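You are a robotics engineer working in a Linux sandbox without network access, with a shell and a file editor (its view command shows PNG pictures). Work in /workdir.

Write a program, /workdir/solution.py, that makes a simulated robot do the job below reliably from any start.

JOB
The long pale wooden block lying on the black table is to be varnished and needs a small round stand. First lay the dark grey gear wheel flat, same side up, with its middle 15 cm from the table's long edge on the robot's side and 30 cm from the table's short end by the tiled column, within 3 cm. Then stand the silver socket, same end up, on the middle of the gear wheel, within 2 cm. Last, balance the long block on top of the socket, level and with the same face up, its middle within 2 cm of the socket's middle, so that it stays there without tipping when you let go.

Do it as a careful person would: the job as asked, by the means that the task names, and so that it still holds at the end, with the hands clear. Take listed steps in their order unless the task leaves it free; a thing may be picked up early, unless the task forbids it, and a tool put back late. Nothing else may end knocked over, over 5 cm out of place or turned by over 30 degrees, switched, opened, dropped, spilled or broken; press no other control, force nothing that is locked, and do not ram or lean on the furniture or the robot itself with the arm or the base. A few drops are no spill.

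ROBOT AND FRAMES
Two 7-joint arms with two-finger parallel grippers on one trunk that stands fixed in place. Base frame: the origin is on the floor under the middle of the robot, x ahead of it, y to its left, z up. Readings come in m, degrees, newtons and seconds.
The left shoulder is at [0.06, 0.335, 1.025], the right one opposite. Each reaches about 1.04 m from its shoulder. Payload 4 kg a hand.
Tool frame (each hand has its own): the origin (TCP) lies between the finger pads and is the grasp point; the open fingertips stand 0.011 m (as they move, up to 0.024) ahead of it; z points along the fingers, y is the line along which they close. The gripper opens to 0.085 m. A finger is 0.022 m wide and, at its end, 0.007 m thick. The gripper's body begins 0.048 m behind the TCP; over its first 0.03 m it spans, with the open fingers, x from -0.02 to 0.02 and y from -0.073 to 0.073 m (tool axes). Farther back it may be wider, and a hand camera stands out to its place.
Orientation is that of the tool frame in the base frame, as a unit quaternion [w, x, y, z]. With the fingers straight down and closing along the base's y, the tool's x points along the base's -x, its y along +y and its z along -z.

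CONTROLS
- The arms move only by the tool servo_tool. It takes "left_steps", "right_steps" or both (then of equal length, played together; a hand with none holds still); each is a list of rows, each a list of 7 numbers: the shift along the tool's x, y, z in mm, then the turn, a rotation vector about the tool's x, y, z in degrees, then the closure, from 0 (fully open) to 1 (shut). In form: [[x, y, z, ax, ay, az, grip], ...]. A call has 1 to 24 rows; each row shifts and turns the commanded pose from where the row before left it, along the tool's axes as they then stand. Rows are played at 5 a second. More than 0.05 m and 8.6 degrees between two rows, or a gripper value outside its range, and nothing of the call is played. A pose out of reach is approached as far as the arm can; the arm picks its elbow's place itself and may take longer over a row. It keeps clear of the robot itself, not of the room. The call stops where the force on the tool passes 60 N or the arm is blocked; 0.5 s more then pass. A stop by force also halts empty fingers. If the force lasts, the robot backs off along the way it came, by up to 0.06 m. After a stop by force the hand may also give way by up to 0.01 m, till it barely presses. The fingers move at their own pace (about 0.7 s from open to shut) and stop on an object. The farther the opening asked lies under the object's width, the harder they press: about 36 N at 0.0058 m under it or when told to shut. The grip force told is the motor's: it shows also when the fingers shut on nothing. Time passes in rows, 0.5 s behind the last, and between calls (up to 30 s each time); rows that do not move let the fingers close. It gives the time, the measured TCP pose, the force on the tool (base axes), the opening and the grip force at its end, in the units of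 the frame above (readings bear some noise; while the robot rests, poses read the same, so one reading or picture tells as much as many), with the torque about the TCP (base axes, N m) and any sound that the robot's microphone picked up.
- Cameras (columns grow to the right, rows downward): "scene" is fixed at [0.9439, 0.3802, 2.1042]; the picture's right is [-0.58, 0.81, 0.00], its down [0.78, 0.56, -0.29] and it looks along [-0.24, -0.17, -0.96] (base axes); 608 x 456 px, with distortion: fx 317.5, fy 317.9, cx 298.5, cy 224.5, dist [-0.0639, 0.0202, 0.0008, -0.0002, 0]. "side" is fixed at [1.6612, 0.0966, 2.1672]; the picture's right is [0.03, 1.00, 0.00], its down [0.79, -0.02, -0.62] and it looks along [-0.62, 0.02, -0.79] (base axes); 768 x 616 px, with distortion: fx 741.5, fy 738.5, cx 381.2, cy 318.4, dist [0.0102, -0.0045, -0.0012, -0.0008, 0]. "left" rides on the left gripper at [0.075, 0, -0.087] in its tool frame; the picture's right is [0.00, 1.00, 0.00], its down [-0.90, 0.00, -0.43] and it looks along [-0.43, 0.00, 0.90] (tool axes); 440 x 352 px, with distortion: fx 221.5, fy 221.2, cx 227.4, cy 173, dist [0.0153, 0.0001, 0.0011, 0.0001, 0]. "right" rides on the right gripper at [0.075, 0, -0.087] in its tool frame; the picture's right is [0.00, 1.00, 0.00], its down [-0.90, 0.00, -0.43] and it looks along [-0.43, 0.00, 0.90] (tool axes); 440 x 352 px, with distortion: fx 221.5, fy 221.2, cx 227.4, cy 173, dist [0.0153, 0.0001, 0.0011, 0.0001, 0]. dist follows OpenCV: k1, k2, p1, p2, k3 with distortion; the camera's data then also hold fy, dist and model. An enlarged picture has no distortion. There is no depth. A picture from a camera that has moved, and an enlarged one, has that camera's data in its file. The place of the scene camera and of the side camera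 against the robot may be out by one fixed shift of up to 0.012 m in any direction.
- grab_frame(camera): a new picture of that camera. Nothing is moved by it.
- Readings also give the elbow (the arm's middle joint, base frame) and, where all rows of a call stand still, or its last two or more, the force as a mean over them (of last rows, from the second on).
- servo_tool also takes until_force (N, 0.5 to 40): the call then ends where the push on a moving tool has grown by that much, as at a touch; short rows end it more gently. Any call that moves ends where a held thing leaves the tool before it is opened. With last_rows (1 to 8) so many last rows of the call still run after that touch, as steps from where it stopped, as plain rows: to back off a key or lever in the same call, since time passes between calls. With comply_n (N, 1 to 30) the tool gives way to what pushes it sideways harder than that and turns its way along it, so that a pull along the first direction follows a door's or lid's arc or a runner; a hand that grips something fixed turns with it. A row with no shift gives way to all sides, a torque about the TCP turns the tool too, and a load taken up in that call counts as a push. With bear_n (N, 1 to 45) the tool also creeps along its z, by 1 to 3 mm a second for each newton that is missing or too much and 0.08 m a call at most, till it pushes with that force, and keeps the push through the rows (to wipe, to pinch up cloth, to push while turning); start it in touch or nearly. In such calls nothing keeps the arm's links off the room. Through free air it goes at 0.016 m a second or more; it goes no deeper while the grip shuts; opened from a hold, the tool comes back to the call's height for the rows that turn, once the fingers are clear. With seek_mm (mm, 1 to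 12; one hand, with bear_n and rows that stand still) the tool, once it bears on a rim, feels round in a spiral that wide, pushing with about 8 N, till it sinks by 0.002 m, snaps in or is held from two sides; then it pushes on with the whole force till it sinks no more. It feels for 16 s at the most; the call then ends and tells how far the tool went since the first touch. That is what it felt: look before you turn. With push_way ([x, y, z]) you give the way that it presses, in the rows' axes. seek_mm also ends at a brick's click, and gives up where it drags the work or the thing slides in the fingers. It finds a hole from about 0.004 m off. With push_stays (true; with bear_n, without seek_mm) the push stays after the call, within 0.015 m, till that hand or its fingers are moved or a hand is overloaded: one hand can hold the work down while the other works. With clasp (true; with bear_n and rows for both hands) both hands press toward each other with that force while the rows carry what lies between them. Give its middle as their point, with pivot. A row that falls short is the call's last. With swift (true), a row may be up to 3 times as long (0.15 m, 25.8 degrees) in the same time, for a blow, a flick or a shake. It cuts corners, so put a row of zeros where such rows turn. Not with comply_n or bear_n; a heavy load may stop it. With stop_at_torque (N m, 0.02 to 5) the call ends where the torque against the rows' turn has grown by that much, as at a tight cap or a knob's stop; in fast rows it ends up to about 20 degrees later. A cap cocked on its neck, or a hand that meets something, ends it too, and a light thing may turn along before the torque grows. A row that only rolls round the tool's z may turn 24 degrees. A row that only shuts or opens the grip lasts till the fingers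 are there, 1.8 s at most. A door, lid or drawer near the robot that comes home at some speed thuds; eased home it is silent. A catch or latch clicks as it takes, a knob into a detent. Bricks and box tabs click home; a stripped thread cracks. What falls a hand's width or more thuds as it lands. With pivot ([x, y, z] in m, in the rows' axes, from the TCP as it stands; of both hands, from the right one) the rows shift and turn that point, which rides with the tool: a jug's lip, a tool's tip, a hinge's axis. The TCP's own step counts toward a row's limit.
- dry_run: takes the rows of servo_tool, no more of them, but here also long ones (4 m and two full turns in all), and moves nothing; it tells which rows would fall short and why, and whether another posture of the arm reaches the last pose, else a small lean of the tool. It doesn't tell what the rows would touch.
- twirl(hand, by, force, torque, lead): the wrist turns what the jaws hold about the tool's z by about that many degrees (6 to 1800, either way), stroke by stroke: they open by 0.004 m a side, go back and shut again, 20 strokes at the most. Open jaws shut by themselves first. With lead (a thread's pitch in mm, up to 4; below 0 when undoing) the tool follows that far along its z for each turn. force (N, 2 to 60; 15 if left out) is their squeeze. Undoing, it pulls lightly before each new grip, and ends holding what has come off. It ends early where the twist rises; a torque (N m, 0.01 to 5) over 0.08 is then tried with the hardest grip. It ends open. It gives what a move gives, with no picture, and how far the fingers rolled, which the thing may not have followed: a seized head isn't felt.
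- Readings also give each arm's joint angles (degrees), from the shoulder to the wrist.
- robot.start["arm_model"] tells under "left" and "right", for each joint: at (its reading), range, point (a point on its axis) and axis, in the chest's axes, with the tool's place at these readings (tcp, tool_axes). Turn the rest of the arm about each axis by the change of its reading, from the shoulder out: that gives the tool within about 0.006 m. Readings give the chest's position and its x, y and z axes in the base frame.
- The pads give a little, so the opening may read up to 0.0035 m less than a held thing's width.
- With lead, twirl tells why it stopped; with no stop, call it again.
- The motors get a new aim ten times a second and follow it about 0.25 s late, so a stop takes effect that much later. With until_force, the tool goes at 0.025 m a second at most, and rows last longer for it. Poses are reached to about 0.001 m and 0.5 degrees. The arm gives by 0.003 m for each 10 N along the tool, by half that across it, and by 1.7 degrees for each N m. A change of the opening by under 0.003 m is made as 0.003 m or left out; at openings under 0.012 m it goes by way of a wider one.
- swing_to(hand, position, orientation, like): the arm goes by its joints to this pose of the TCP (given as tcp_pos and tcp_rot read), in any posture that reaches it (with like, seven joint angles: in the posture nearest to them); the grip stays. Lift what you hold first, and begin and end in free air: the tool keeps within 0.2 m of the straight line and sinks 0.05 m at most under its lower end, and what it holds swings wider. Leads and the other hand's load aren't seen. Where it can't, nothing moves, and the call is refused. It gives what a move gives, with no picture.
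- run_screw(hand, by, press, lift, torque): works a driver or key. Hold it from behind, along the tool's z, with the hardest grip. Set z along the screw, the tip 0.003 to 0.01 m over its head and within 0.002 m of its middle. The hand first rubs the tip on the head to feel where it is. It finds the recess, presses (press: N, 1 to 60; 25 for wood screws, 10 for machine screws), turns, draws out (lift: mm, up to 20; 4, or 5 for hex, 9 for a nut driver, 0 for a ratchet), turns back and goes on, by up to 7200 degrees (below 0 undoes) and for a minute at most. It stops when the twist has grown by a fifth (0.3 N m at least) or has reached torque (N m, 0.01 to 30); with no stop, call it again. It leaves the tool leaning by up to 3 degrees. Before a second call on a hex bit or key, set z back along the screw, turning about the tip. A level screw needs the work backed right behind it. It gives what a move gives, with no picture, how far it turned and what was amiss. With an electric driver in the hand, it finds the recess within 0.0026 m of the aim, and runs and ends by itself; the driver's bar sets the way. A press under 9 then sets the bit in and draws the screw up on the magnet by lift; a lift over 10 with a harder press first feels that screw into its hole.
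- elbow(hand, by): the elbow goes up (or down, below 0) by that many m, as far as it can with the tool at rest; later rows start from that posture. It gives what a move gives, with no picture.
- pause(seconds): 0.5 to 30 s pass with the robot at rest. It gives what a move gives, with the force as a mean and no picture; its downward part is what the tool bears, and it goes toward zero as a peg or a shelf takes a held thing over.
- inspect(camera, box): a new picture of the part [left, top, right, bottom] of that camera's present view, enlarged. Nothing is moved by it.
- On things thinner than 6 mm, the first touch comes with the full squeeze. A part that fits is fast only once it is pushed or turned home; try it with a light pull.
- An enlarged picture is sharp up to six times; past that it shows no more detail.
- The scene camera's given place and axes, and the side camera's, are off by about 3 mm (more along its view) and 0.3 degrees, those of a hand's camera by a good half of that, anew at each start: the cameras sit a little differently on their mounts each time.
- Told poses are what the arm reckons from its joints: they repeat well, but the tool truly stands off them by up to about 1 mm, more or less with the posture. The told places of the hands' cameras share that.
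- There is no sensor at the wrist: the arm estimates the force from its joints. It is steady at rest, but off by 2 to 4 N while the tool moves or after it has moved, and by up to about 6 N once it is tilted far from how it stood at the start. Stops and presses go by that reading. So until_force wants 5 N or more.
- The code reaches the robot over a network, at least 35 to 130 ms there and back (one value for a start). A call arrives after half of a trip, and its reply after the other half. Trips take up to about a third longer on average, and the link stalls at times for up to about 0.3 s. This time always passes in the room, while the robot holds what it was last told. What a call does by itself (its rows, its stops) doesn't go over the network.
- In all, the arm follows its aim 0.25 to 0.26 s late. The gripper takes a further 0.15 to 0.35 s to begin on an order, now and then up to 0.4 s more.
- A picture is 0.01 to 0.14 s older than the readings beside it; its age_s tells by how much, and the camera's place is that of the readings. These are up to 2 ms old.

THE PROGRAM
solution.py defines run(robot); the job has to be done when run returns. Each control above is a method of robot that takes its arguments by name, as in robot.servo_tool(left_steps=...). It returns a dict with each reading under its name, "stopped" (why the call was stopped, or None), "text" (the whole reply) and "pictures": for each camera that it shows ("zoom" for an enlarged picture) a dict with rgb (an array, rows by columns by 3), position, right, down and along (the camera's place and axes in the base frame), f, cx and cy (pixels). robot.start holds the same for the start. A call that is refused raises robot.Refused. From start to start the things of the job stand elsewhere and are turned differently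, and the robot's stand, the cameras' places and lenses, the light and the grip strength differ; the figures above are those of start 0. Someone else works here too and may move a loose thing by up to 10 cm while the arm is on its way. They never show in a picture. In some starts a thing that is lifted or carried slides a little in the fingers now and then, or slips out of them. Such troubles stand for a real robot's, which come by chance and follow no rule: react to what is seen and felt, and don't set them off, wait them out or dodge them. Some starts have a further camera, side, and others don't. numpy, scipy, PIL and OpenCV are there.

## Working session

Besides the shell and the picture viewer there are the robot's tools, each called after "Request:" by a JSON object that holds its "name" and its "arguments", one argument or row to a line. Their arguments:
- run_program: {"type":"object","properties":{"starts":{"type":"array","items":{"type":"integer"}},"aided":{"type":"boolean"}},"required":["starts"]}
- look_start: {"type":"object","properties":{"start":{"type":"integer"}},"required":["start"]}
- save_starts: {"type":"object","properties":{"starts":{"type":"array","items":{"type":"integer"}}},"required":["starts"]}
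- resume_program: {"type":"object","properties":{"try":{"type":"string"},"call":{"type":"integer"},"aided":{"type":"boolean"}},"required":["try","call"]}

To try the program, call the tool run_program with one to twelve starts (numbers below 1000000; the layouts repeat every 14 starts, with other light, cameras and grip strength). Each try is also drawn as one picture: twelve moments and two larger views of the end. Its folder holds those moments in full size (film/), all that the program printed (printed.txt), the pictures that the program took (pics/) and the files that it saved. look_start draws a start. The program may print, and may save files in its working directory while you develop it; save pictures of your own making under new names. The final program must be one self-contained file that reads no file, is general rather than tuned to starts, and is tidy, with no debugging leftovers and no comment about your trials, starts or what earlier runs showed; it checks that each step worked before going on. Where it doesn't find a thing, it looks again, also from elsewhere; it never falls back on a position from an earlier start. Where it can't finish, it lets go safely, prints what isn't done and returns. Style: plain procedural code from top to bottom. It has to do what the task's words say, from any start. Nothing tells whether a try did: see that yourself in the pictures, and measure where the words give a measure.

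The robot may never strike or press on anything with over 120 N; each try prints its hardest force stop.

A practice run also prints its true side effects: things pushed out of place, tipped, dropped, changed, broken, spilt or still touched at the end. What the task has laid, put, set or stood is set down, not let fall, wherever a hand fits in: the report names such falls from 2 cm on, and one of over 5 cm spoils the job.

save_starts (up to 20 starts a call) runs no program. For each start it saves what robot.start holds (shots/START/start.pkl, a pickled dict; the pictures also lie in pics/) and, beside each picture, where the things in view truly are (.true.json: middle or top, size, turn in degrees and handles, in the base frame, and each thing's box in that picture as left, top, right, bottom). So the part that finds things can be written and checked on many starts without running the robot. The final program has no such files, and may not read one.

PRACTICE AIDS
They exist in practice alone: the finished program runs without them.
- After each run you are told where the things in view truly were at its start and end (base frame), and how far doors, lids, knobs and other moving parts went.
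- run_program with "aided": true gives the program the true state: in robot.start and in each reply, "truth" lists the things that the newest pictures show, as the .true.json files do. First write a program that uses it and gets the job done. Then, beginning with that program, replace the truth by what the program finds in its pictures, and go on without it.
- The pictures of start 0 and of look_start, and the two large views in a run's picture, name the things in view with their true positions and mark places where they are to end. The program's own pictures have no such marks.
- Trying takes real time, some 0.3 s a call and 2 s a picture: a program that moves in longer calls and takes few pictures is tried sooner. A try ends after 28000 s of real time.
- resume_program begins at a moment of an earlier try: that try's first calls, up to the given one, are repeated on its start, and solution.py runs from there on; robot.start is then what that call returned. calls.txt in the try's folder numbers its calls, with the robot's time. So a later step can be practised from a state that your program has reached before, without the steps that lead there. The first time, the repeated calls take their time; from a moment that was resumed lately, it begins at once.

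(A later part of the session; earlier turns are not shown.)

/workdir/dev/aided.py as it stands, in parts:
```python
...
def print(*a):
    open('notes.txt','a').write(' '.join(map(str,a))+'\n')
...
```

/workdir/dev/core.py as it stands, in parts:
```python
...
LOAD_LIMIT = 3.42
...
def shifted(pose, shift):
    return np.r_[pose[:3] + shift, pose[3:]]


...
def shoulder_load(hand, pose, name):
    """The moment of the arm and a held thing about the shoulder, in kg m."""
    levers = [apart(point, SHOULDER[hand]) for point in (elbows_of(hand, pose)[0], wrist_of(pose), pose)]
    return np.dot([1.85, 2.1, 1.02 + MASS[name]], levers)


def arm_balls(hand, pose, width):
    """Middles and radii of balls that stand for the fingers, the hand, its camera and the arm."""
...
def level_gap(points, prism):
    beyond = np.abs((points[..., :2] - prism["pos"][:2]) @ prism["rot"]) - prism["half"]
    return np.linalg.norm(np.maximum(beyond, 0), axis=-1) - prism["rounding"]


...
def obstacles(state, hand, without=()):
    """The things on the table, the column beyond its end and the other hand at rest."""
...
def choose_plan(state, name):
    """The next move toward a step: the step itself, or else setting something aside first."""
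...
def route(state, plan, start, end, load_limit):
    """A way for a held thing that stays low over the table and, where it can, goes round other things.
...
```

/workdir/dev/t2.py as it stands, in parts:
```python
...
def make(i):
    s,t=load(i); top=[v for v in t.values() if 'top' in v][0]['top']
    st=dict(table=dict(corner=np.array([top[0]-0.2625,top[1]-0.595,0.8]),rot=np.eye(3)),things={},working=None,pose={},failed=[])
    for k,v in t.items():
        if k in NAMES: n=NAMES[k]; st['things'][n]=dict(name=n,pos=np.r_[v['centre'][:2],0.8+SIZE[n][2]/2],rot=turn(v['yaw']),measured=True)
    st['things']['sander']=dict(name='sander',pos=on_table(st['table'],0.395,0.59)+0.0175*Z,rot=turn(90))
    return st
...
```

```bash
cd /workdir/dev && cat > t4.py <<'E'
from t2 import *
st=make(12); p=choose_plan(st,'gear'); print(p['grasp'],p['place'])
r=route(st,p,p['grasp'],shifted(p['place'],0.02*Z),LOAD_LIMIT)
pr=obstacles(st,'right',('gear',))
for q in r:
    pts,rad=arm_balls('right',q,0.079)
    out=[]
    for prism in pr:
        gaps=np.hypot(np.maximum(level_gap(pts,prism),0),np.maximum(pts[:,2]-prism['top'],0))-rad
        out.append('%.3f(%d)'%(gaps.min(),gaps.argmin()))
    print(q.round(3),round(shoulder_load('right',q,'gear'),2),out)
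print(len(pts)); print(st['table'])
E
python3 t4.py; grep -h "choose_plan(gear" /workdir/runs/*start{96,110,124,138}/notes.txt 2>/dev/null | cut -c1-220
```

```text
[  0.887  -0.125   0.821 -20.     35.   ] [  0.586   0.07    0.821 -10.     35.   ]
[  0.887  -0.125   0.824 -20.     35.   ] 3.63 ['0.028(6)', '0.172(2)', '0.348(7)', '0.029(26)', '0.370(40)']
[  0.87   -0.114   0.824 -19.444  35.   ] 3.57 ['0.019(11)', '0.159(2)', '0.338(7)', '0.022(26)', '0.352(40)']
[  0.853  -0.104   0.843 -18.889  35.   ] 3.5 ['0.020(11)', '0.146(7)', '0.330(7)', '0.018(26)', '0.338(43)']
[  0.837  -0.093   0.843 -18.333  35.   ] 3.45 ['0.017(10)', '0.129(7)', '0.320(7)', '0.016(26)', '0.323(43)']
[  0.82   -0.082   0.843 -17.778  35.   ] 3.39 ['0.014(12)', '0.111(7)', '0.310(7)', '0.015(26)', '0.310(43)']
[  0.803  -0.071   0.841 -17.222  35.   ] 3.34 ['0.018(12)', '0.094(7)', '0.299(7)', '0.015(26)', '0.297(43)']
[  0.787  -0.06    0.841 -16.667  35.   ] 3.29 ['0.029(12)', '0.079(7)', '0.290(6)', '0.016(26)', '0.285(43)']
[  0.77   -0.049   0.841 -16.111  35.   ] 3.24 ['0.045(12)', '0.064(6)', '0.282(6)', '0.019(26)', '0.275(43)']
[  0.753  -0.039   0.841 -15.556  35.   ] 3.19 ['0.063(12)', '0.051(6)', '0.274(6)', '0.022(26)', '0.264(46)']
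[  0.737  -0.028   0.841 -15.     35.   ] 3.14 ['0.082(12)', '0.042(6)', '0.268(6)', '0.027(26)', '0.252(46)']
[  0.72   -0.017   0.841 -14.444  35.   ] 3.1 ['0.101(12)', '0.033(11)', '0.263(6)', '0.032(26)', '0.240(46)']
[  0.703  -0.006   0.855 -13.889  35.   ] 3.05 ['0.121(12)', '0.029(11)', '0.263(6)', '0.037(26)', '0.230(46)']
[  0.687   0.005   0.858 -13.333  35.   ] 3.01 ['0.141(12)', '0.024(11)', '0.261(6)', '0.043(26)', '0.218(48)']
[  0.67    0.016   0.878 -12.778  35.   ] 2.96 ['0.164(12)', '0.025(9)', '0.265(14)', '0.049(26)', '0.205(48)']
[  0.653   0.026   0.878 -12.222  35.   ] 2.93 ['0.183(12)', '0.018(9)', '0.264(14)', '0.057(26)', '0.192(48)']
[  0.636   0.037   0.878 -11.667  35.   ] 2.89 ['0.203(21)', '0.023(12)', '0.265(14)', '0.065(26)', '0.180(48)']
[  0.62    0.048   0.87  -11.111  35.   ] 2.87 ['0.218(21)', '0.028(12)', '0.264(12)', '0.074(26)', '0.169(48)']
[  0.603   0.059   0.85  -10.556  35.   ] 2.86 ['0.233(21)', '0.041(12)', '0.264(12)', '0.085(26)', '0.159(48)']
[  0.586   0.07    0.841 -10.     35.   ] 2.84 ['0.250(21)', '0.058(12)', '0.268(12)', '0.096(26)', '0.149(48)']
49
{'corner': array([ 0.435, -0.23 ,  0.8  ]), 'rot': array([[1., 0., 0.],
       [0., 1., 0.],
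       [0., 0., 1.]])}
  21.8   - choose_plan(gear) = plan(right gear goal=True open=0.085 grasp=[0.887 -0.121 0.821 -30. 50.] place=[0.5894 0.0737 0.821 10. 50.] cost=19.9 off=[-0.0069 0. 0.0042])  [0.1s]
  28.3   - choose_plan(gear) = plan(right gear goal=True open=0.085 grasp=[0.8891 -0.1266 0.821 -30. 50.] place=[0.5894 0.0737 0.821 10. 50.] cost=19.0 off=[-0.0069 0. 0.0042])  [0.1s]
  34.8   - choose_plan(gear) = plan(right gear goal=True open=0.085 grasp=[0.8892 -0.1264 0.821 -30. 50.] place=[0.5894 0.0737 0.821 10. 50.] cost=19.1 off=[-0.0069 0. 0.0042])  [0.1s]
  37.8   - choose_plan(gear) = plan(right gear goal=True open=0.085 grasp=[0.8891 -0.1265 0.821 -30. 50.] place=[0.5894 0.0737 0.821 10. 50.] cost=19.0 off=[-0.0069 0. 0.0042])  [0.1s]
  44.5   - choose_plan(gear) = plan(right gear goal=True open=0.085 grasp=[0.8888 -0.1264 0.821 -30. 50.] place=[0.5894 0.0737 0.821 10. 50.] cost=19.0 off=[-0.0069 0. 0.0042])  [0.1s]
  51.0   - choose_plan(gear) = plan(right gear goal=True open=0.085 grasp=[0.8891 -0.1264 0.821 -30. 50.] place=[0.5894 0.0737 0.821 10. 50.] cost=19.1 off=[-0.0069 0. 0.0042])  [0.1s]
  57.3   - choose_plan(gear) = plan(right gear goal=True open=0.085 grasp=[0.8887 -0.1266 0.821 -30. 50.] place=[0.5894 0.0737 0.821 10. 50.] cost=19.0 off=[-0.0069 0. 0.0042])  [0.1s]
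  63.9   - choose_plan(gear) = plan(right gear goal=True open=0.085 grasp=[0.8891 -0.1266 0.821 -30. 50.] place=[0.5894 0.0737 0.821 10. 50.] cost=19.0 off=[-0.0069 0. 0.0042])  [0.1s]
  75.2   - choose_plan(gear) = plan(right gear goal=True open=0.085 grasp=[0.8884 -0.1271 0.821 -30. 50.] place=[0.5894 0.0737 0.821 10. 50.] cost=18.8 off=[-0.0069 0. 0.0042])  [0.1s]
  80.0   - choose_plan(gear) = plan(right gear goal=True open=0.085 grasp=[0.8886 -0.1269 0.821 -30. 50.] place=[0.5894 0.0737 0.821 10. 50.] cost=18.9 off=[-0.0069 0. 0.0042])  [0.1s]
  86.5   - choose_plan(gear) = plan(right gear goal=True open=0.085 grasp=[0.8887 -0.1268 0.821 -30. 50.] place=[0.5894 0.0737 0.821 10. 50.] cost=18.9 off=[-0.0069 0. 0.0042])  [0.1s]
  93.5   - choose_plan(gear) = plan(right gear goal=True open=0.085 grasp=[0.8889 -0.1264 0.821 -30. 50.] place=[0.5894 0.0737 0.821 10. 50.] cost=19.0 off=[-0.0069 0. 0.0042])  [0.1s]
 100.0   - choose_plan(gear) = plan(right gear goal=True open=0.085 grasp=[0.8894 -0.1267 0.821 -30. 50.] place=[0.5894 0.0737 0.821 10. 50.] cost=19.1 off=[-0.0069 0. 0.0042])  [0.1s]
 106.4   - choose_plan(gear) = plan(right gear goal=True open=0.085 grasp=[0.8893 -0.1263 0.821 -30. 50.] place=[0.5894 0.0737 0.821 10. 50.] cost=19.1 off=[-0.0069 0. 0.0042])  [0.1s]
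 112.8   - choose_plan(gear) = plan(right gear goal=True open=0.085 grasp=[0.8896 -0.1261 0.821 -30. 50.] place=[0.5894 0.0737 0.821 10. 50.] cost=19.2 off=[-0.0069 0. 0.0042])  [0.1s]
 119.3   - choose_plan(gear) = plan(right gear goal=True open=0.085 grasp=[0.8887 -0.1268 0.821 -30. 50.] place=[0.5894 0.0737 0.821 10. 50.] cost=18.9 off=[-0.0069 0. 0.0042])  [0.1s]
 130.3   - choose_plan(gear) = plan(right gear goal=True open=0.085 grasp=[0.889 -0.1265 0.821 -30. 50.] place=[0.5894 0.0737 0.821 10. 50.] cost=19.0 off=[-0.0069 0. 0.0042])  [0.1s]
 135.1   - choose_plan(gear) = plan(right gear goal=True open=0.085 grasp=[0.8892 -0.1263 0.821 -30. 50.] place=[0.5894 0.0737 0.821 10. 50.] cost=19.1 off=[-0.0069 0. 0.0042])  [0.1s]
 141.6   - choose_plan(gear) = plan(right gear goal=True open=0.085 grasp=[0.8887 -0.1265 0.821 -30. 50.] place=[0.5894 0.0737 0.821 10. 50.] cost=19.0 off=[-0.0069 0. 0.0042])  [0.1s]
 148.1   - choose_plan(gear) = plan(right gear goal=True open=0.085 grasp=[0.8889 -0.1264 0.821 -30. 50.] place=[0.5894 0.0737 0.821 10. 50.] cost=19.0 off=[-0.0069 0. 0.0042])  [0.1s]
 154.5   - choose_plan(gear) = plan(right gear goal=True open=0.085 grasp=[0.8891 -0.1265 0.821 -30. 50.] place=[0.5894 0.0737 0.821 10. 50.] cost=19.0 off=[-0.0069 0. 0.0042])  [0.1s]
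 161.3   - choose_plan(gear) = plan(right gear goal=True open=0.085 grasp=[0.8894 -0.1261 0.821 -30. 50.] place=[0.5894 0.0737 0.821 10. 50.] cost=19.2 off=[-0.0069 0. 0.0042])  [0.1s]
 168.0   - choose_plan(gear) = plan(right gear goal=True open=0.085 grasp=[0.8884 -0.1269 0.821 -30. 50.] place=[0.5894 0.0737 0.821 10. 50.] cost=18.9 off=[-0.0069 0. 0.0042])  [0.1s]
 174.3   - choose_plan(gear) = plan(right gear goal=True open=0.085 grasp=[0.889 -0.1265 0.821 -30. 50.] place=[0.5894 0.0737 0.821 10. 50.] cost=19.0 off=[-0.0069 0. 0.0042])  [0.1s]
 182.3   - choose_plan(gear) = plan(right gear goal=True open=0.085 grasp=[0.889 -0.1263 0.821 -30. 50.] place=[0.5894 0.0737 0.821 10. 50.] cost=19.1 off=[-0.0069 0. 0.0042])  [0.1s]
 187.3   - choose_plan(gear) = plan(right gear goal=True open=0.085 grasp=[0.8894 -0.1265 0.821 -30. 50.] place=[0.5894 0.0737 0.821 10. 50.] cost=19.1 off=[-0.0069 0. 0.0042])  [0.1s]
 193.7   - choose_plan(gear) = plan(right gear goal=True open=0.085 grasp=[0.8883 -0.1268 0.821 -30. 50.] place=[0.5894 0.0737 0.821 10. 50.] cost=18.8 off=[-0.0069 0. 0.0042])  [0.1s]
 200.3   - choose_plan(gear) = plan(right gear goal=True open=0.085 grasp=[0.8887 -0.1267 0.821 -30. 50.] place=[0.5894 0.0737 0.821 10. 50.] cost=18.9 off=[-0.0069 0. 0.0042])  [0.1s]
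 206.7   - choose_plan(gear) = plan(right gear goal=True open=0.085 grasp=[0.8892 -0.1265 0.821 -30. 50.] place=[0.5894 0.0737 0.821 10. 50.] cost=19.1 off=[-0.0069 0. 0.0042])  [0.1s]
 213.1   - choose_plan(gear) = plan(right gear goal=True open=0.085 grasp=[0.8891 -0.1265 0.821 -30. 50.] place=[0.5894 0.0737 0.821 10. 50.] cost=19.0 off=[-0.0069 0. 0.0042])  [0.1s]
 219.5   - choose_plan(gear) = plan(right gear goal=True open=0.085 grasp=[0.889 -0.1264 0.821 -30. 50.] place=[0.5894 0.0737 0.821 10. 50.] cost=19.0 off=[-0.0069 0. 0.0042])  [0.1s]
 222.8   - choose_plan(gear) = plan(right gear goal=True open=0.085 grasp=[0.8877 -0.127 0.821 -30. 50.] place=[0.5894 0.0737 0.821 10. 50.] cost=18.7 off=[-0.0069 0. 0.0042])  [0.1s]
 233.8   - choose_plan(gear) = plan(right gear goal=True open=0.085 grasp=[0.8887 -0.1269 0.821 -30. 50.] place=[0.5894 0.0737 0.821 10. 50.] cost=18.9 off=[-0.0069 0. 0.0042])  [0.1s]
 238.6   - choose_plan(gear) = plan(right gear goal=True open=0.085 grasp=[0.8891 -0.1268 0.821 -30. 50.] place=[0.5894 0.0737 0.821 10. 50.] cost=19.0 off=[-0.0069 0. 0.0042])  [0.1s]
 245.0   - choose_plan(gear) = plan(right gear goal=True open=0.085 grasp=[0.8892 -0.1265 0.821 -30. 50.] place=[0.5894 0.0737 0.821 10. 50.] cost=19.1 off=[-0.0069 0. 0.0042])  [0.1s]
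 251.6   - choose_plan(gear) = plan(right gear goal=True open=0.085 grasp=[0.8891 -0.1264 0.821 -30. 50.] place=[0.5894 0.0737 0.821 10. 50.] cost=19.0 off=[-0.0069 0. 0.0042])  [0.1s]
 254.7   - choose_plan(gear) = plan(right gear goal=True open=0.085 grasp=[0.8889 -0.1262 0.821 -30. 50.] place=[0.5894 0.0737 0.821 10. 50.] cost=19.1 off=[-0.0069 0. 0.0042])  [0.1s]
 261.1   - choose_plan(gear) = plan(right gear goal=True open=0.085 grasp=[0.8886 -0.1267 0.821 -30. 50.] place=[0.5894 0.0737 0.821 10. 50.] cost=18.9 off=[-0.0069 0. 0.0042])  [0.1s]
 267.7   - choose_plan(gear) = plan(right gear goal=True open=0.085 grasp=[0.8891 -0.1264 0.821 -30. 50.] place=[0.5894 0.0737 0.821 10. 50.] cost=19.1 off=[-0.0069 0. 0.0042])  [0.1s]
 270.7   - choose_plan(gear) = plan(right gear goal=True open=0.085 grasp=[0.8888 -0.1264 0.821 -30. 50.] place=[0.5894 0.0737 0.821 10. 50.] cost=19.0 off=[-0.0069 0. 0.0042])  [0.1s]
 281.7   - choose_plan(gear) = plan(right gear goal=True open=0.085 grasp=[0.8892 -0.1262 0.821 -30. 50.] place=[0.5894 0.0737 0.821 10. 50.] cost=19.1 off=[-0.0069 0. 0.0042])  [0.1s]
 286.6   - choose_plan(gear) = plan(right gear goal=True open=0.085 grasp=[0.8883 -0.1266 0.821 -30. 50.] place=[0.5894 0.0737 0.821 10. 50.] cost=18.9 off=[-0.0069 0. 0.0042])  [0.1s]
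 289.7   - choose_plan(gear) = plan(right gear goal=True open=0.085 grasp=[0.8882 -0.1266 0.821 -30. 50.] place=[0.5894 0.0737 0.821 10. 50.] cost=18.9 off=[-0.0069 0. 0.0042])  [0.1s]
 294.2   - choose_plan(gear) = plan(right gear goal=True open=0.085 grasp=[0.8888 -0.1265 0.821 -30. 50.] place=[0.5894 0.0737 0.821 10. 50.] cost=19.0 off=[-0.0069 0. 0.0042])  [0.1s]
 297.2   - choose_plan(gear) = plan(right gear goal=True open=0.085 grasp=[0.8883 -0.1267 0.821 -30. 50.] place=[0.5894 0.0737 0.821 10. 50.] cost=18.9 off=[-0.0069 0. 0.0042])  [0.1s]
 304.3   - choose_plan(gear) = plan(right gear goal=True open=0.085 grasp=[0.8891 -0.1265 0.821 -30. 50.] place=[0.5894 0.0737 0.821 10. 50.] cost=19.0 off=[-0.0069 0. 0.0042])  [0.1s]
 310.8   - choose_plan(gear) = plan(right gear goal=True open=0.085 grasp=[0.8886 -0.1266 0.821 -30. 50.] place=[0.5894 0.0737 0.821 10. 50.] cost=18.9 off=[-0.0069 0. 0.0042])  [0.1s]
 317.0   - choose_plan(gear) = plan(right gear goal=True open=0.085 grasp=[0.8891 -0.1264 0.821 -30. 50.] place=[0.5894 0.0737 0.821 10. 50.] cost=19.1 off=[-0.0069 0. 0.0042])  [0.1s]
 328.6   - choose_plan(gear) = plan(right gear goal=True open=0.085 grasp=[0.8884 -0.1267 0.821 -30. 50.] place=[0.5894 0.0737 0.821 10. 50.] cost=18.9 off=[-0.0069 0. 0.0042])  [0.1s]
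 333.3   - choose_plan(gear) = plan(right gear goal=True open=0.085 grasp=[0.8888 -0.1266 0.821 -30. 50.] place=[0.5894 0.0737 0.821 10. 50.] cost=19.0 off=[-0.0069 0. 0.0042])  [0.1s]
 340.7   - choose_plan(gear) = plan(right gear goal=True open=0.085 grasp=[0.8888 -0.1263 0.821 -30. 50.] place=[0.5894 0.0737 0.821 10. 50.] cost=19.0 off=[-0.0069 0. 0.0042])  [0.1s]
 347.1   - choose_plan(gear) = plan(right gear goal=True open=0.085 grasp=[0.8892 -0.1265 0.821 -30. 50.] place=[0.5894 0.0737 0.821 10. 50.] cost=19.1 off=[-0.0069 0. 0.0042])  [0.1s]
 353.4   - choose_plan(gear) = plan(right gear goal=True open=0.085 grasp=[0.8891 -0.1266 0.821 -30. 50.] place=[0.5894 0.0737 0.821 10. 50.] cost=19.0 off=[-0.0069 0. 0.0042])  [0.1s]
 357.1   - choose_plan(gear) = plan(right gear goal=True open=0.085 grasp=[0.8884 -0.1268 0.821 -30. 50.] place=[0.5894 0.0737 0.821 10. 50.] cost=18.9 off=[-0.0069 0. 0.0042])  [0.1s]
 364.5   - choose_plan(gear) = plan(right gear goal=True open=0.085 grasp=[0.8886 -0.1268 0.821 -30. 50.] place=[0.5894 0.0737 0.821 10. 50.] cost=18.9 off=[-0.0069 0. 0.0042])  [0.1s]
 367.7   - choose_plan(gear) = plan(right gear goal=True open=0.085 grasp=[0.8884 -0.1268 0.821 -30. 50.] place=[0.5894 0.0737 0.821 10. 50.] cost=18.9 off=[-0.0069 0. 0.0042])  [0.1s]
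 378.8   - choose_plan(gear) = plan(right gear goal=True open=0.085 grasp=[0.8885 -0.1265 0.821 -30. 50.] place=[0.5894 0.0737 0.821 10. 50.] cost=18.9 off=[-0.0069 0. 0.0042])  [0.1s]
 384.2   - choose_plan(gear) = plan(right gear goal=True open=0.085 grasp=[0.8893 -0.1265 0.821 -30. 50.] place=[0.5894 0.0737 0.821 10. 50.] cost=19.1 off=[-0.0069 0. 0.0042])  [0.1s]
 391.4   - choose_plan(gear) = plan(right gear goal=True open=0.085 grasp=[0.8889 -0.1264 0.821 -30. 50.] place=[0.5894 0.0737 0.821 10. 50.] cost=19.0 off=[-0.0069 0. 0.0042])  [0.1s]
 397.8   - choose_plan(gear) = plan(right gear goal=True open=0.085 grasp=[0.8894 -0.1264 0.821 -30. 50.] place=[0.5894 0.0737 0.821 10. 50.] cost=19.1 off=[-0.0069 0. 0.0042])  [0.1s]
 404.4   - choose_plan(gear) = plan(right gear goal=True open=0.085 grasp=[0.889 -0.1264 0.821 -30. 50.] place=[0.5894 0.0737 0.821 10. 50.] cost=19.0 off=[-0.0069 0. 0.0042])  [0.1s]
 410.9   - choose_plan(gear) = plan(right gear goal=True open=0.085 grasp=[0.8893 -0.1263 0.821 -30. 50.] place=[0.5894 0.0737 0.821 10. 50.] cost=19.1 off=[-0.0069 0. 0.0042])  [0.1s]
 418.2   - choose_plan(gear) = plan(right gear goal=True open=0.085 grasp=[0.8884 -0.1266 0.821 -30. 50.] place=[0.5894 0.0737 0.821 10. 50.] cost=18.9 off=[-0.0069 0. 0.0042])  [0.1s]
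 421.2   - choose_plan(gear) = plan(right gear goal=True open=0.085 grasp=[0.8889 -0.127 0.821 -30. 50.] place=[0.5894 0.0737 0.821 10. 50.] cost=18.9 off=[-0.0069 0. 0.0042])  [0.1s]
 432.6   - choose_plan(gear) = plan(right gear goal=True open=0.085 grasp=[0.8889 -0.1264 0.821 -30. 50.] place=[0.5894 0.0737 0.821 10. 50.] cost=19.0 off=[-0.0069 0. 0.0042])  [0.1s]
 437.6   - choose_plan(gear) = plan(right gear goal=True open=0.085 grasp=[0.8892 -0.1265 0.821 -30. 50.] place=[0.5894 0.0737 0.821 10. 50.] cost=19.1 off=[-0.0069 0. 0.0042])  [0.1s]
 444.9   - choose_plan(gear) = plan(right gear goal=True open=0.085 grasp=[0.8893 -0.1262 0.821 -30. 50.] place=[0.5894 0.0737 0.821 10. 50.] cost=19.2 off=[-0.0069 0. 0.0042])  [0.1s]
 451.5   - choose_plan(gear) = plan(right gear goal=True open=0.085 grasp=[0.8889 -0.1269 0.821 -30. 50.] place=[0.5894 0.0737 0.821 10. 50.] cost=18.9 off=[-0.0069 0. 0.0042])  [0.1s]
 455.3   - choose_plan(gear) = plan(right gear goal=True open=0.085 grasp=[0.8892 -0.1265 0.821 -30. 50.] place=[0.5894 0.0737 0.821 10. 50.] cost=19.1 off=[-0.0069 0. 0.0042])  [0.1s]
< truncated lines 94-130 >
...sp=[0.8888 -0.1264 0.821 -30. 50.] place=[0.5894 0.0737 0.821 10. 50.] cost=19.0 off=[-0.0069 0. 0.0042])  [0.1s]
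 675.4   - choose_plan(gear) = plan(right gear goal=True open=0.085 grasp=[0.8889 -0.1264 0.821 -30. 50.] place=[0.5894 0.0737 0.821 10. 50.] cost=19.0 off=[-0.0069 0. 0.0042])  [0.1s]
 681.9   - choose_plan(gear) = plan(right gear goal=True open=0.085 grasp=[0.8891 -0.1265 0.821 -30. 50.] place=[0.5894 0.0737 0.821 10. 50.] cost=19.1 off=[-0.0069 0. 0.0042])  [0.1s]
 688.5   - choose_plan(gear) = plan(right gear goal=True open=0.085 grasp=[0.8889 -0.1262 0.821 -30. 50.] place=[0.5894 0.0737 0.821 10. 50.] cost=19.1 off=[-0.0069 0. 0.0042])  [0.1s]
 694.9   - choose_plan(gear) = plan(right gear goal=True open=0.085 grasp=[0.8892 -0.1267 0.821 -30. 50.] place=[0.5894 0.0737 0.821 10. 50.] cost=19.0 off=[-0.0069 0. 0.0042])  [0.1s]
 701.5   - choose_plan(gear) = plan(right gear goal=True open=0.085 grasp=[0.889 -0.1265 0.821 -30. 50.] place=[0.5894 0.0737 0.821 10. 50.] cost=19.1 off=[-0.0069 0. 0.0042])  [0.1s]
 708.0   - choose_plan(gear) = plan(right gear goal=True open=0.085 grasp=[0.8893 -0.1264 0.821 -30. 50.] place=[0.5894 0.0737 0.821 10. 50.] cost=19.1 off=[-0.0069 0. 0.0042])  [0.1s]
 716.4   - choose_plan(gear) = plan(right gear goal=True open=0.085 grasp=[0.8886 -0.1267 0.821 -30. 50.] place=[0.5894 0.0737 0.821 10. 50.] cost=18.9 off=[-0.0069 0. 0.0042])  [0.1s]
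 721.1   - choose_plan(gear) = plan(right gear goal=True open=0.085 grasp=[0.8884 -0.1267 0.821 -30. 50.] place=[0.5894 0.0737 0.821 10. 50.] cost=18.9 off=[-0.0069 0. 0.0042])  [0.1s]
 724.2   - choose_plan(gear) = plan(right gear goal=True open=0.085 grasp=[0.889 -0.1265 0.821 -30. 50.] place=[0.5894 0.0737 0.821 10. 50.] cost=19.0 off=[-0.0069 0. 0.0042])  [0.1s]
 730.8   - choose_plan(gear) = plan(right gear goal=True open=0.085 grasp=[0.8889 -0.1266 0.821 -30. 50.] place=[0.5894 0.0737 0.821 10. 50.] cost=19.0 off=[-0.0069 0. 0.0042])  [0.1s]
 737.8   - choose_plan(gear) = plan(right gear goal=True open=0.085 grasp=[0.8891 -0.1265 0.821 -30. 50.] place=[0.5894 0.0737 0.821 10. 50.] cost=19.0 off=[-0.0069 0. 0.0042])  [0.1s]
 741.0   - choose_plan(gear) = plan(right gear goal=True open=0.085 grasp=[0.8886 -0.1265 0.821 -30. 50.] place=[0.5894 0.0737 0.821 10. 50.] cost=19.0 off=[-0.0069 0. 0.0042])  [0.1s]
 748.0   - choose_plan(gear) = plan(right gear goal=True open=0.085 grasp=[0.8888 -0.1263 0.821 -30. 50.] place=[0.5894 0.0737 0.821 10. 50.] cost=19.0 off=[-0.0069 0. 0.0042])  [0.1s]
 754.3   - choose_plan(gear) = plan(right gear goal=True open=0.085 grasp=[0.889 -0.1269 0.821 -30. 50.] place=[0.5894 0.0737 0.821 10. 50.] cost=18.9 off=[-0.0069 0. 0.0042])  [0.1s]
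 765.4   - choose_plan(gear) = plan(right gear goal=True open=0.085 grasp=[0.889 -0.1264 0.821 -30. 50.] place=[0.5894 0.0737 0.821 10. 50.] cost=19.1 off=[-0.0069 0. 0.0042])  [0.1s]
 770.1   - choose_plan(gear) = plan(right gear goal=True open=0.085 grasp=[0.8882 -0.1264 0.821 -30. 50.] place=[0.5894 0.0737 0.821 10. 50.] cost=18.9 off=[-0.0069 0. 0.0042])  [0.1s]
 773.1   - choose_plan(gear) = plan(right gear goal=True open=0.085 grasp=[0.8892 -0.1265 0.821 -30. 50.] place=[0.5894 0.0737 0.821 10. 50.] cost=19.1 off=[-0.0069 0. 0.0042])  [0.1s]
 779.5   - choose_plan(gear) = plan(right gear goal=True open=0.085 grasp=[0.8885 -0.127 0.821 -30. 50.] place=[0.5894 0.0737 0.821 10. 50.] cost=18.8 off=[-0.0069 0. 0.0042])  [0.1s]
 782.5   - choose_plan(gear) = plan(right gear goal=True open=0.085 grasp=[0.8891 -0.1266 0.821 -30. 50.] place=[0.5894 0.0737 0.821 10. 50.] cost=19.0 off=[-0.0069 0. 0.0042])  [0.1s]
 789.0   - choose_plan(gear) = plan(right gear goal=True open=0.085 grasp=[0.8889 -0.1263 0.821 -30. 50.] place=[0.5894 0.0737 0.821 10. 50.] cost=19.0 off=[-0.0069 0. 0.0042])  [0.1s]
 792.2   - choose_plan(gear) = plan(right gear goal=True open=0.085 grasp=[0.8893 -0.1265 0.821 -30. 50.] place=[0.5894 0.0737 0.821 10. 50.] cost=19.1 off=[-0.0069 0. 0.0042])  [0.1s]
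 795.2   - choose_plan(gear) = plan(right gear goal=True open=0.085 grasp=[0.8892 -0.1264 0.821 -30. 50.] place=[0.5894 0.0737 0.821 10. 50.] cost=19.1 off=[-0.0069 0. 0.0042])  [0.1s]
 806.1   - choose_plan(gear) = plan(right gear goal=True open=0.085 grasp=[0.8883 -0.1268 0.821 -30. 50.] place=[0.5894 0.0737 0.821 10. 50.] cost=18.8 off=[-0.0069 0. 0.0042])  [0.1s]
 810.8   - choose_plan(gear) = plan(right gear goal=True open=0.085 grasp=[0.8884 -0.127 0.821 -30. 50.] place=[0.5894 0.0737 0.821 10. 50.] cost=18.8 off=[-0.0069 0. 0.0042])  [0.1s]
 817.2   - choose_plan(gear) = plan(right gear goal=True open=0.085 grasp=[0.889 -0.1267 0.821 -30. 50.] place=[0.5894 0.0737 0.821 10. 50.] cost=19.0 off=[-0.0069 0. 0.0042])  [0.1s]
 823.5   - choose_plan(gear) = plan(right gear goal=True open=0.085 grasp=[0.8895 -0.1267 0.821 -30. 50.] place=[0.5894 0.0737 0.821 10. 50.] cost=19.1 off=[-0.0069 0. 0.0042])  [0.1s]
 829.7   - choose_plan(gear) = plan(right gear goal=True open=0.085 grasp=[0.8891 -0.1267 0.821 -30. 50.] place=[0.5894 0.0737 0.821 10. 50.] cost=19.0 off=[-0.0069 0. 0.0042])  [0.1s]
 836.3   - choose_plan(gear) = plan(right gear goal=True open=0.085 grasp=[0.8891 -0.1264 0.821 -30. 50.] place=[0.5894 0.0737 0.821 10. 50.] cost=19.1 off=[-0.0069 0. 0.0042])  [0.1s]
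 839.3   - choose_plan(gear) = plan(right gear goal=True open=0.085 grasp=[0.8888 -0.1264 0.821 -30. 50.] place=[0.5894 0.0737 0.821 10. 50.] cost=19.0 off=[-0.0069 0. 0.0042])  [0.1s]
 845.9   - choose_plan(gear) = plan(right gear goal=True open=0.085 grasp=[0.8891 -0.1263 0.821 -30. 50.] place=[0.5894 0.0737 0.821 10. 50.] cost=19.1 off=[-0.0069 0. 0.0042])  [0.1s]
 857.0   - choose_plan(gear) = plan(right gear goal=True open=0.085 grasp=[0.8886 -0.1266 0.821 -30. 50.] place=[0.5894 0.0737 0.821 10. 50.] cost=18.9 off=[-0.0069 0. 0.0042])  [0.1s]
 862.0   - choose_plan(gear) = plan(right gear goal=True open=0.085 grasp=[0.8884 -0.1267 0.821 -30. 50.] place=[0.5894 0.0737 0.821 10. 50.] cost=18.9 off=[-0.0069 0. 0.0042])  [0.1s]
 865.0   - choose_plan(gear) = plan(right gear goal=True open=0.085 grasp=[0.8888 -0.1267 0.821 -30. 50.] place=[0.5894 0.0737 0.821 10. 50.] cost=18.9 off=[-0.0069 0. 0.0042])  [0.1s]
 871.5   - choose_plan(gear) = plan(right gear goal=True open=0.085 grasp=[0.8891 -0.1264 0.821 -30. 50.] place=[0.5894 0.0737 0.821 10. 50.] cost=19.1 off=[-0.0069 0. 0.0042])  [0.1s]
 877.9   - choose_plan(gear) = plan(right gear goal=True open=0.085 grasp=[0.8885 -0.1266 0.821 -30. 50.] place=[0.5894 0.0737 0.821 10. 50.] cost=18.9 off=[-0.0069 0. 0.0042])  [0.1s]
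 884.2   - choose_plan(gear) = plan(right gear goal=True open=0.085 grasp=[0.8889 -0.1265 0.821 -30. 50.] place=[0.5894 0.0737 0.821 10. 50.] cost=19.0 off=[-0.0069 0. 0.0042])  [0.1s]
 891.0   - choose_plan(gear) = plan(right gear goal=True open=0.085 grasp=[0.889 -0.1267 0.821 -30. 50.] place=[0.5894 0.0737 0.821 10. 50.] cost=19.0 off=[-0.0069 0. 0.0042])  [0.1s]
 897.4   - choose_plan(gear) = plan(right gear goal=True open=0.085 grasp=[0.8887 -0.1268 0.821 -30. 50.] place=[0.5894 0.0737 0.821 10. 50.] cost=18.9 off=[-0.0069 0. 0.0042])  [0.1s]
 905.1   - choose_plan(gear) = plan(right gear goal=True open=0.085 grasp=[0.8892 -0.1265 0.821 -30. 50.] place=[0.5894 0.0737 0.821 10. 50.] cost=19.1 off=[-0.0069 0. 0.0042])  [0.1s]
 910.2   - choose_plan(gear) = plan(right gear goal=True open=0.085 grasp=[0.8888 -0.1266 0.821 -30. 50.] place=[0.5894 0.0737 0.821 10. 50.] cost=19.0 off=[-0.0069 0. 0.0042])  [0.1s]
 914.0   - choose_plan(gear) = plan(right gear goal=True open=0.085 grasp=[0.8887 -0.1266 0.821 -30. 50.] place=[0.5894 0.0737 0.821 10. 50.] cost=19.0 off=[-0.0069 0. 0.0042])  [0.1s]
 921.1   - choose_plan(gear) = plan(right gear goal=True open=0.085 grasp=[0.8883 -0.1263 0.821 -30. 50.] place=[0.5894 0.0737 0.821 10. 50.] cost=19.0 off=[-0.0069 0. 0.0042])  [0.1s]
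 924.1   - choose_plan(gear) = plan(right gear goal=True open=0.085 grasp=[0.8888 -0.1264 0.821 -30. 50.] place=[0.5894 0.0737 0.821 10. 50.] cost=19.0 off=[-0.0069 0. 0.0042])  [0.1s]
 930.6   - choose_plan(gear) = plan(right gear goal=True open=0.085 grasp=[0.8891 -0.1265 0.821 -30. 50.] place=[0.5894 0.0737 0.821 10. 50.] cost=19.0 off=[-0.0069 0. 0.0042])  [0.1s]
 937.0   - choose_plan(gear) = plan(right gear goal=True open=0.085 grasp=[0.889 -0.1266 0.821 -30. 50.] place=[0.5894 0.0737 0.821 10. 50.] cost=19.0 off=[-0.0069 0. 0.0042])  [0.1s]
 943.6   - choose_plan(gear) = plan(right gear goal=True open=0.085 grasp=[0.8891 -0.1265 0.821 -30. 50.] place=[0.5894 0.0737 0.821 10. 50.] cost=19.1 off=[-0.0069 0. 0.0042])  [0.1s]
 954.9   - choose_plan(gear) = plan(right gear goal=True open=0.085 grasp=[0.8887 -0.1266 0.821 -30. 50.] place=[0.5894 0.0737 0.821 10. 50.] cost=18.9 off=[-0.0069 0. 0.0042])  [0.1s]
 959.6   - choose_plan(gear) = plan(right gear goal=True open=0.085 grasp=[0.8892 -0.1265 0.821 -30. 50.] place=[0.5894 0.0737 0.821 10. 50.] cost=19.1 off=[-0.0069 0. 0.0042])  [0.1s]
 962.7   - choose_plan(gear) = plan(right gear goal=True open=0.085 grasp=[0.8883 -0.1268 0.821 -30. 50.] place=[0.5894 0.0737 0.821 10. 50.] cost=18.9 off=[-0.0069 0. 0.0042])  [0.1s]
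 968.9   - choose_plan(gear) = plan(right gear goal=True open=0.085 grasp=[0.8889 -0.1265 0.821 -30. 50.] place=[0.5894 0.0737 0.821 10. 50.] cost=19.0 off=[-0.0069 0. 0.0042])  [0.1s]
 975.5   - choose_plan(gear) = plan(right gear goal=True open=0.085 grasp=[0.8886 -0.1264 0.821 -30. 50.] place=[0.5894 0.0737 0.821 10. 50.] cost=19.0 off=[-0.0069 0. 0.0042])  [0.1s]
 982.0   - choose_plan(gear) = plan(right gear goal=True open=0.085 grasp=[0.8894 -0.1263 0.821 -30. 50.] place=[0.5894 0.0737 0.821 10. 50.] cost=19.2 off=[-0.0069 0. 0.0042])  [0.1s]
 988.2   - choose_plan(gear) = plan(right gear goal=True open=0.085 grasp=[0.8892 -0.1266 0.821 -30. 50.] place=[0.5894 0.0737 0.821 10. 50.] cost=19.0 off=[-0.0069 0. 0.0042])  [0.1s]
 991.4   - choose_plan(gear) = plan(right gear goal=True open=0.085 grasp=[0.8888 -0.1266 0.821 -30. 50.] place=[0.5894 0.0737 0.821 10. 50.] cost=19.0 off=[-0.0069 0. 0.0042])  [0.1s]
  22.3   - choose_plan(gear) = plan(right gear goal=True open=0.085 grasp=[0.8897 -0.1241 0.8213 -20. 35.] place=[0.5901 0.0719 0.8213 0. 35.] cost=22.9 off=[-0.0055 -0. 0.0062])  [0.1s]
  28.9   - choose_plan(gear) = plan(right gear goal=True open=0.085 grasp=[0.8869 -0.1268 0.8212 -30. 45.] place=[0.5903 0.0717 0.8212 -10. 45.] cost=24.6 off=[-0.0066 -0. 0.005])  [0.1s]
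  32.3   - choose_plan(gear) = plan(right gear goal=True open=0.085 grasp=[0.8345 -0.1491 0.8211 -40. 30.] place=[0.59 0.0719 0.8211 0. 30.] cost=17.5 off=[-0.0047 -0. 0.0066])  [0.2s]
  34.9   - choose_plan(gear) = plan(right gear goal=True open=0.085 grasp=[0.8334 -0.1483 0.8211 -40. 30.] place=[0.59 0.0719 0.8211 0. 30.] cost=16.9 off=[-0.0047 -0. 0.0066])  [0.2s]
  27.1   - choose_plan(gear) = plan(right gear goal=True open=0.085 grasp=[0.8878 -0.1206 0.8213 -20. 35.] place=[0.5907 0.0746 0.8213 0. 35.] cost=22.8 off=[-0.0055 -0. 0.0062])  [0.1s]
  33.9   - choose_plan(gear) = plan(right gear goal=True open=0.085 grasp=[0.8891 -0.1265 0.8212 -30. 45.] place=[0.5909 0.0744 0.8212 -10. 45.] cost=24.9 off=[-0.0066 -0. 0.005])  [0.1s]
  28.0   - choose_plan(gear) = plan(right gear goal=True open=0.085 grasp=[0.8871 -0.1203 0.8213 -20. 35.] place=[0.5901 0.075 0.8213 0. 35.] cost=22.8 off=[-0.0055 -0. 0.0062])  [0.1s]
  34.7   - choose_plan(gear) = plan(right gear goal=True open=0.085 grasp=[0.8889 -0.1266 0.8212 -30. 45.] place=[0.5902 0.0748 0.8212 -10. 45.] cost=24.8 off=[-0.0066 -0. 0.005])  [0.1s]
  56.9   - choose_plan(gear) = plan(right gear goal=True open=0.085 grasp=[0.8398 -0.1077 0.8213 -30. 35.] place=[0.5901 0.075 0.8213 0. 35.] cost=17.1 off=[-0.0055 0. 0.0062])  [0.2s]
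  61.8   - choose_plan(gear) = plan(right gear goal=True open=0.085 grasp=[0.841 -0.1136 0.8211 -30. 30.] place=[0.5899 0.075 0.8211 0. 30.] cost=17.0 off=[-0.0047 -0. 0.0066])  [0.2s]
  84.8   - choose_plan(gear) = plan(left gear goal=True open=0.085 grasp=[0.6902 -0.0137 0.8198 -50. 15.] place=[0.5895 0.0748 0.8198 -30. 15.] cost=2.3 off=[-0.0022 -0. 0.0064])  [0.3s]
  89.7   - choose_plan(gear) = plan(left gear goal=True open=0.085 grasp=[0.6899 -0.0182 0.8198 -50. 15.] place=[0.5895 0.0748 0.8198 -30. 15.] cost=2.3 off=[-0.0022 0. 0.0064])  [0.3s]
  27.1   - choose_plan(gear) = plan(right gear goal=True open=0.085 grasp=[0.8897 -0.1239 0.8212 -30. 45.] place=[0.5888 0.0741 0.8212 -10. 45.] cost=25.6 off=[-0.0066 0. 0.005])  [0.1s]
  34.0   - choose_plan(gear) = plan(right gear goal=True open=0.085 grasp=[0.8859 -0.1254 0.8212 -30. 45.] place=[0.5888 0.0741 0.8212 -10. 45.] cost=24.4 off=[-0.0066 -0. 0.005])  [0.1s]
  37.3   - choose_plan(gear) = plan(right gear goal=True open=0.085 grasp=[0.7989 -0.0834 0.8211 -30. 30.] place=[0.5884 0.0743 0.8211 0. 30.] cost=12.1 off=[-0.0047 -0. 0.0066])  [0.2s]
  39.8   - choose_plan(gear) = plan(right gear goal=True open=0.085 grasp=[0.7968 -0.0833 0.8211 -30. 30.] place=[0.5884 0.0743 0.8211 0. 30.] cost=11.4 off=[-0.0047 -0. 0.0066])  [0.2s]
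  58.8   - choose_plan(gear) = plan(left gear goal=True open=0.085 grasp=[0.6289 0.0141 0.8174 10. 0.] place=[0.5876 0.0743 0.8174 -10. 0.] cost=1.9 off=[0. 0. 0.0044])  [0.4s]
  63.9   - choose_plan(gear) = plan(left gear goal=True open=0.085 grasp=[0.6282 0.0115 0.8174 10. 0.] place=[0.5876 0.0743 0.8174 -10. 0.] cost=1.9 off=[0. 0. 0.0044])  [0.4s]
  29.1   - choose_plan(gear) = plan(right gear goal=True open=0.085 grasp=[0.8877 -0.1231 0.8212 -30. 45.] place=[0.5889 0.0738 0.8212 -10. 45.] cost=25.1 off=[-0.0066 0. 0.005])  [0.1s]
  36.0   - choose_plan(gear) = plan(right gear goal=True open=0.085 grasp=[0.8863 -0.1262 0.8212 -30. 45.] place=[0.5889 0.0738 0.8212 -10. 45.] cost=24.2 off=[-0.0066 -0. 0.005])  [0.1s]
  54.2   - choose_plan(gear) = plan(right gear goal=True open=0.085 grasp=[0.823 -0.1021 0.8211 -30. 30.] place=[0.5886 0.074 0.8211 0. 30.] cost=14.9 off=[-0.0047 -0. 0.0066])  [0.2s]
  58.8   - choose_plan(gear) = plan(right gear goal=True open=0.085 grasp=[0.8363 -0.107 0.8211 -30. 30.] place=[0.5886 0.074 0.8211 0. 30.] cost=16.9 off=[-0.0047 -0. 0.0066])  [0.2s]
  62.0   - choose_plan(gear) = plan(left gear goal=True open=0.085 grasp=[0.7449 -0.0782 0.8208 -30. 25.] place=[0.5885 0.0742 0.8208 10. 25.] cost=7.2 off=[-0.0039 0. 0.0068])  [0.3s]
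  71.2   - choose_plan(gear) = plan(left gear goal=True open=0.085 grasp=[0.7461 -0.0809 0.8208 -30. 25.] place=[0.5885 0.0742 0.8208 10. 25.] cost=6.0 off=[-0.0039 0. 0.0068])  [0.2s]
  92.1   - choose_plan(gear) = plan(left gear goal=True open=0.085 grasp=[0.6929 -0.0392 0.8198 -30. 15.] place=[0.5882 0.0738 0.8198 -30. 15.] cost=2.2 off=[-0.0022 0. 0.0064])  [0.4s]
  98.2   - choose_plan(gear) = plan(left gear goal=True open=0.085 grasp=[0.6941 -0.0451 0.8198 -30. 15.] place=[0.5882 0.0738 0.8198 -30. 15.] cost=2.3 off=[-0.0022 0. 0.0064])  [0.4s]
```

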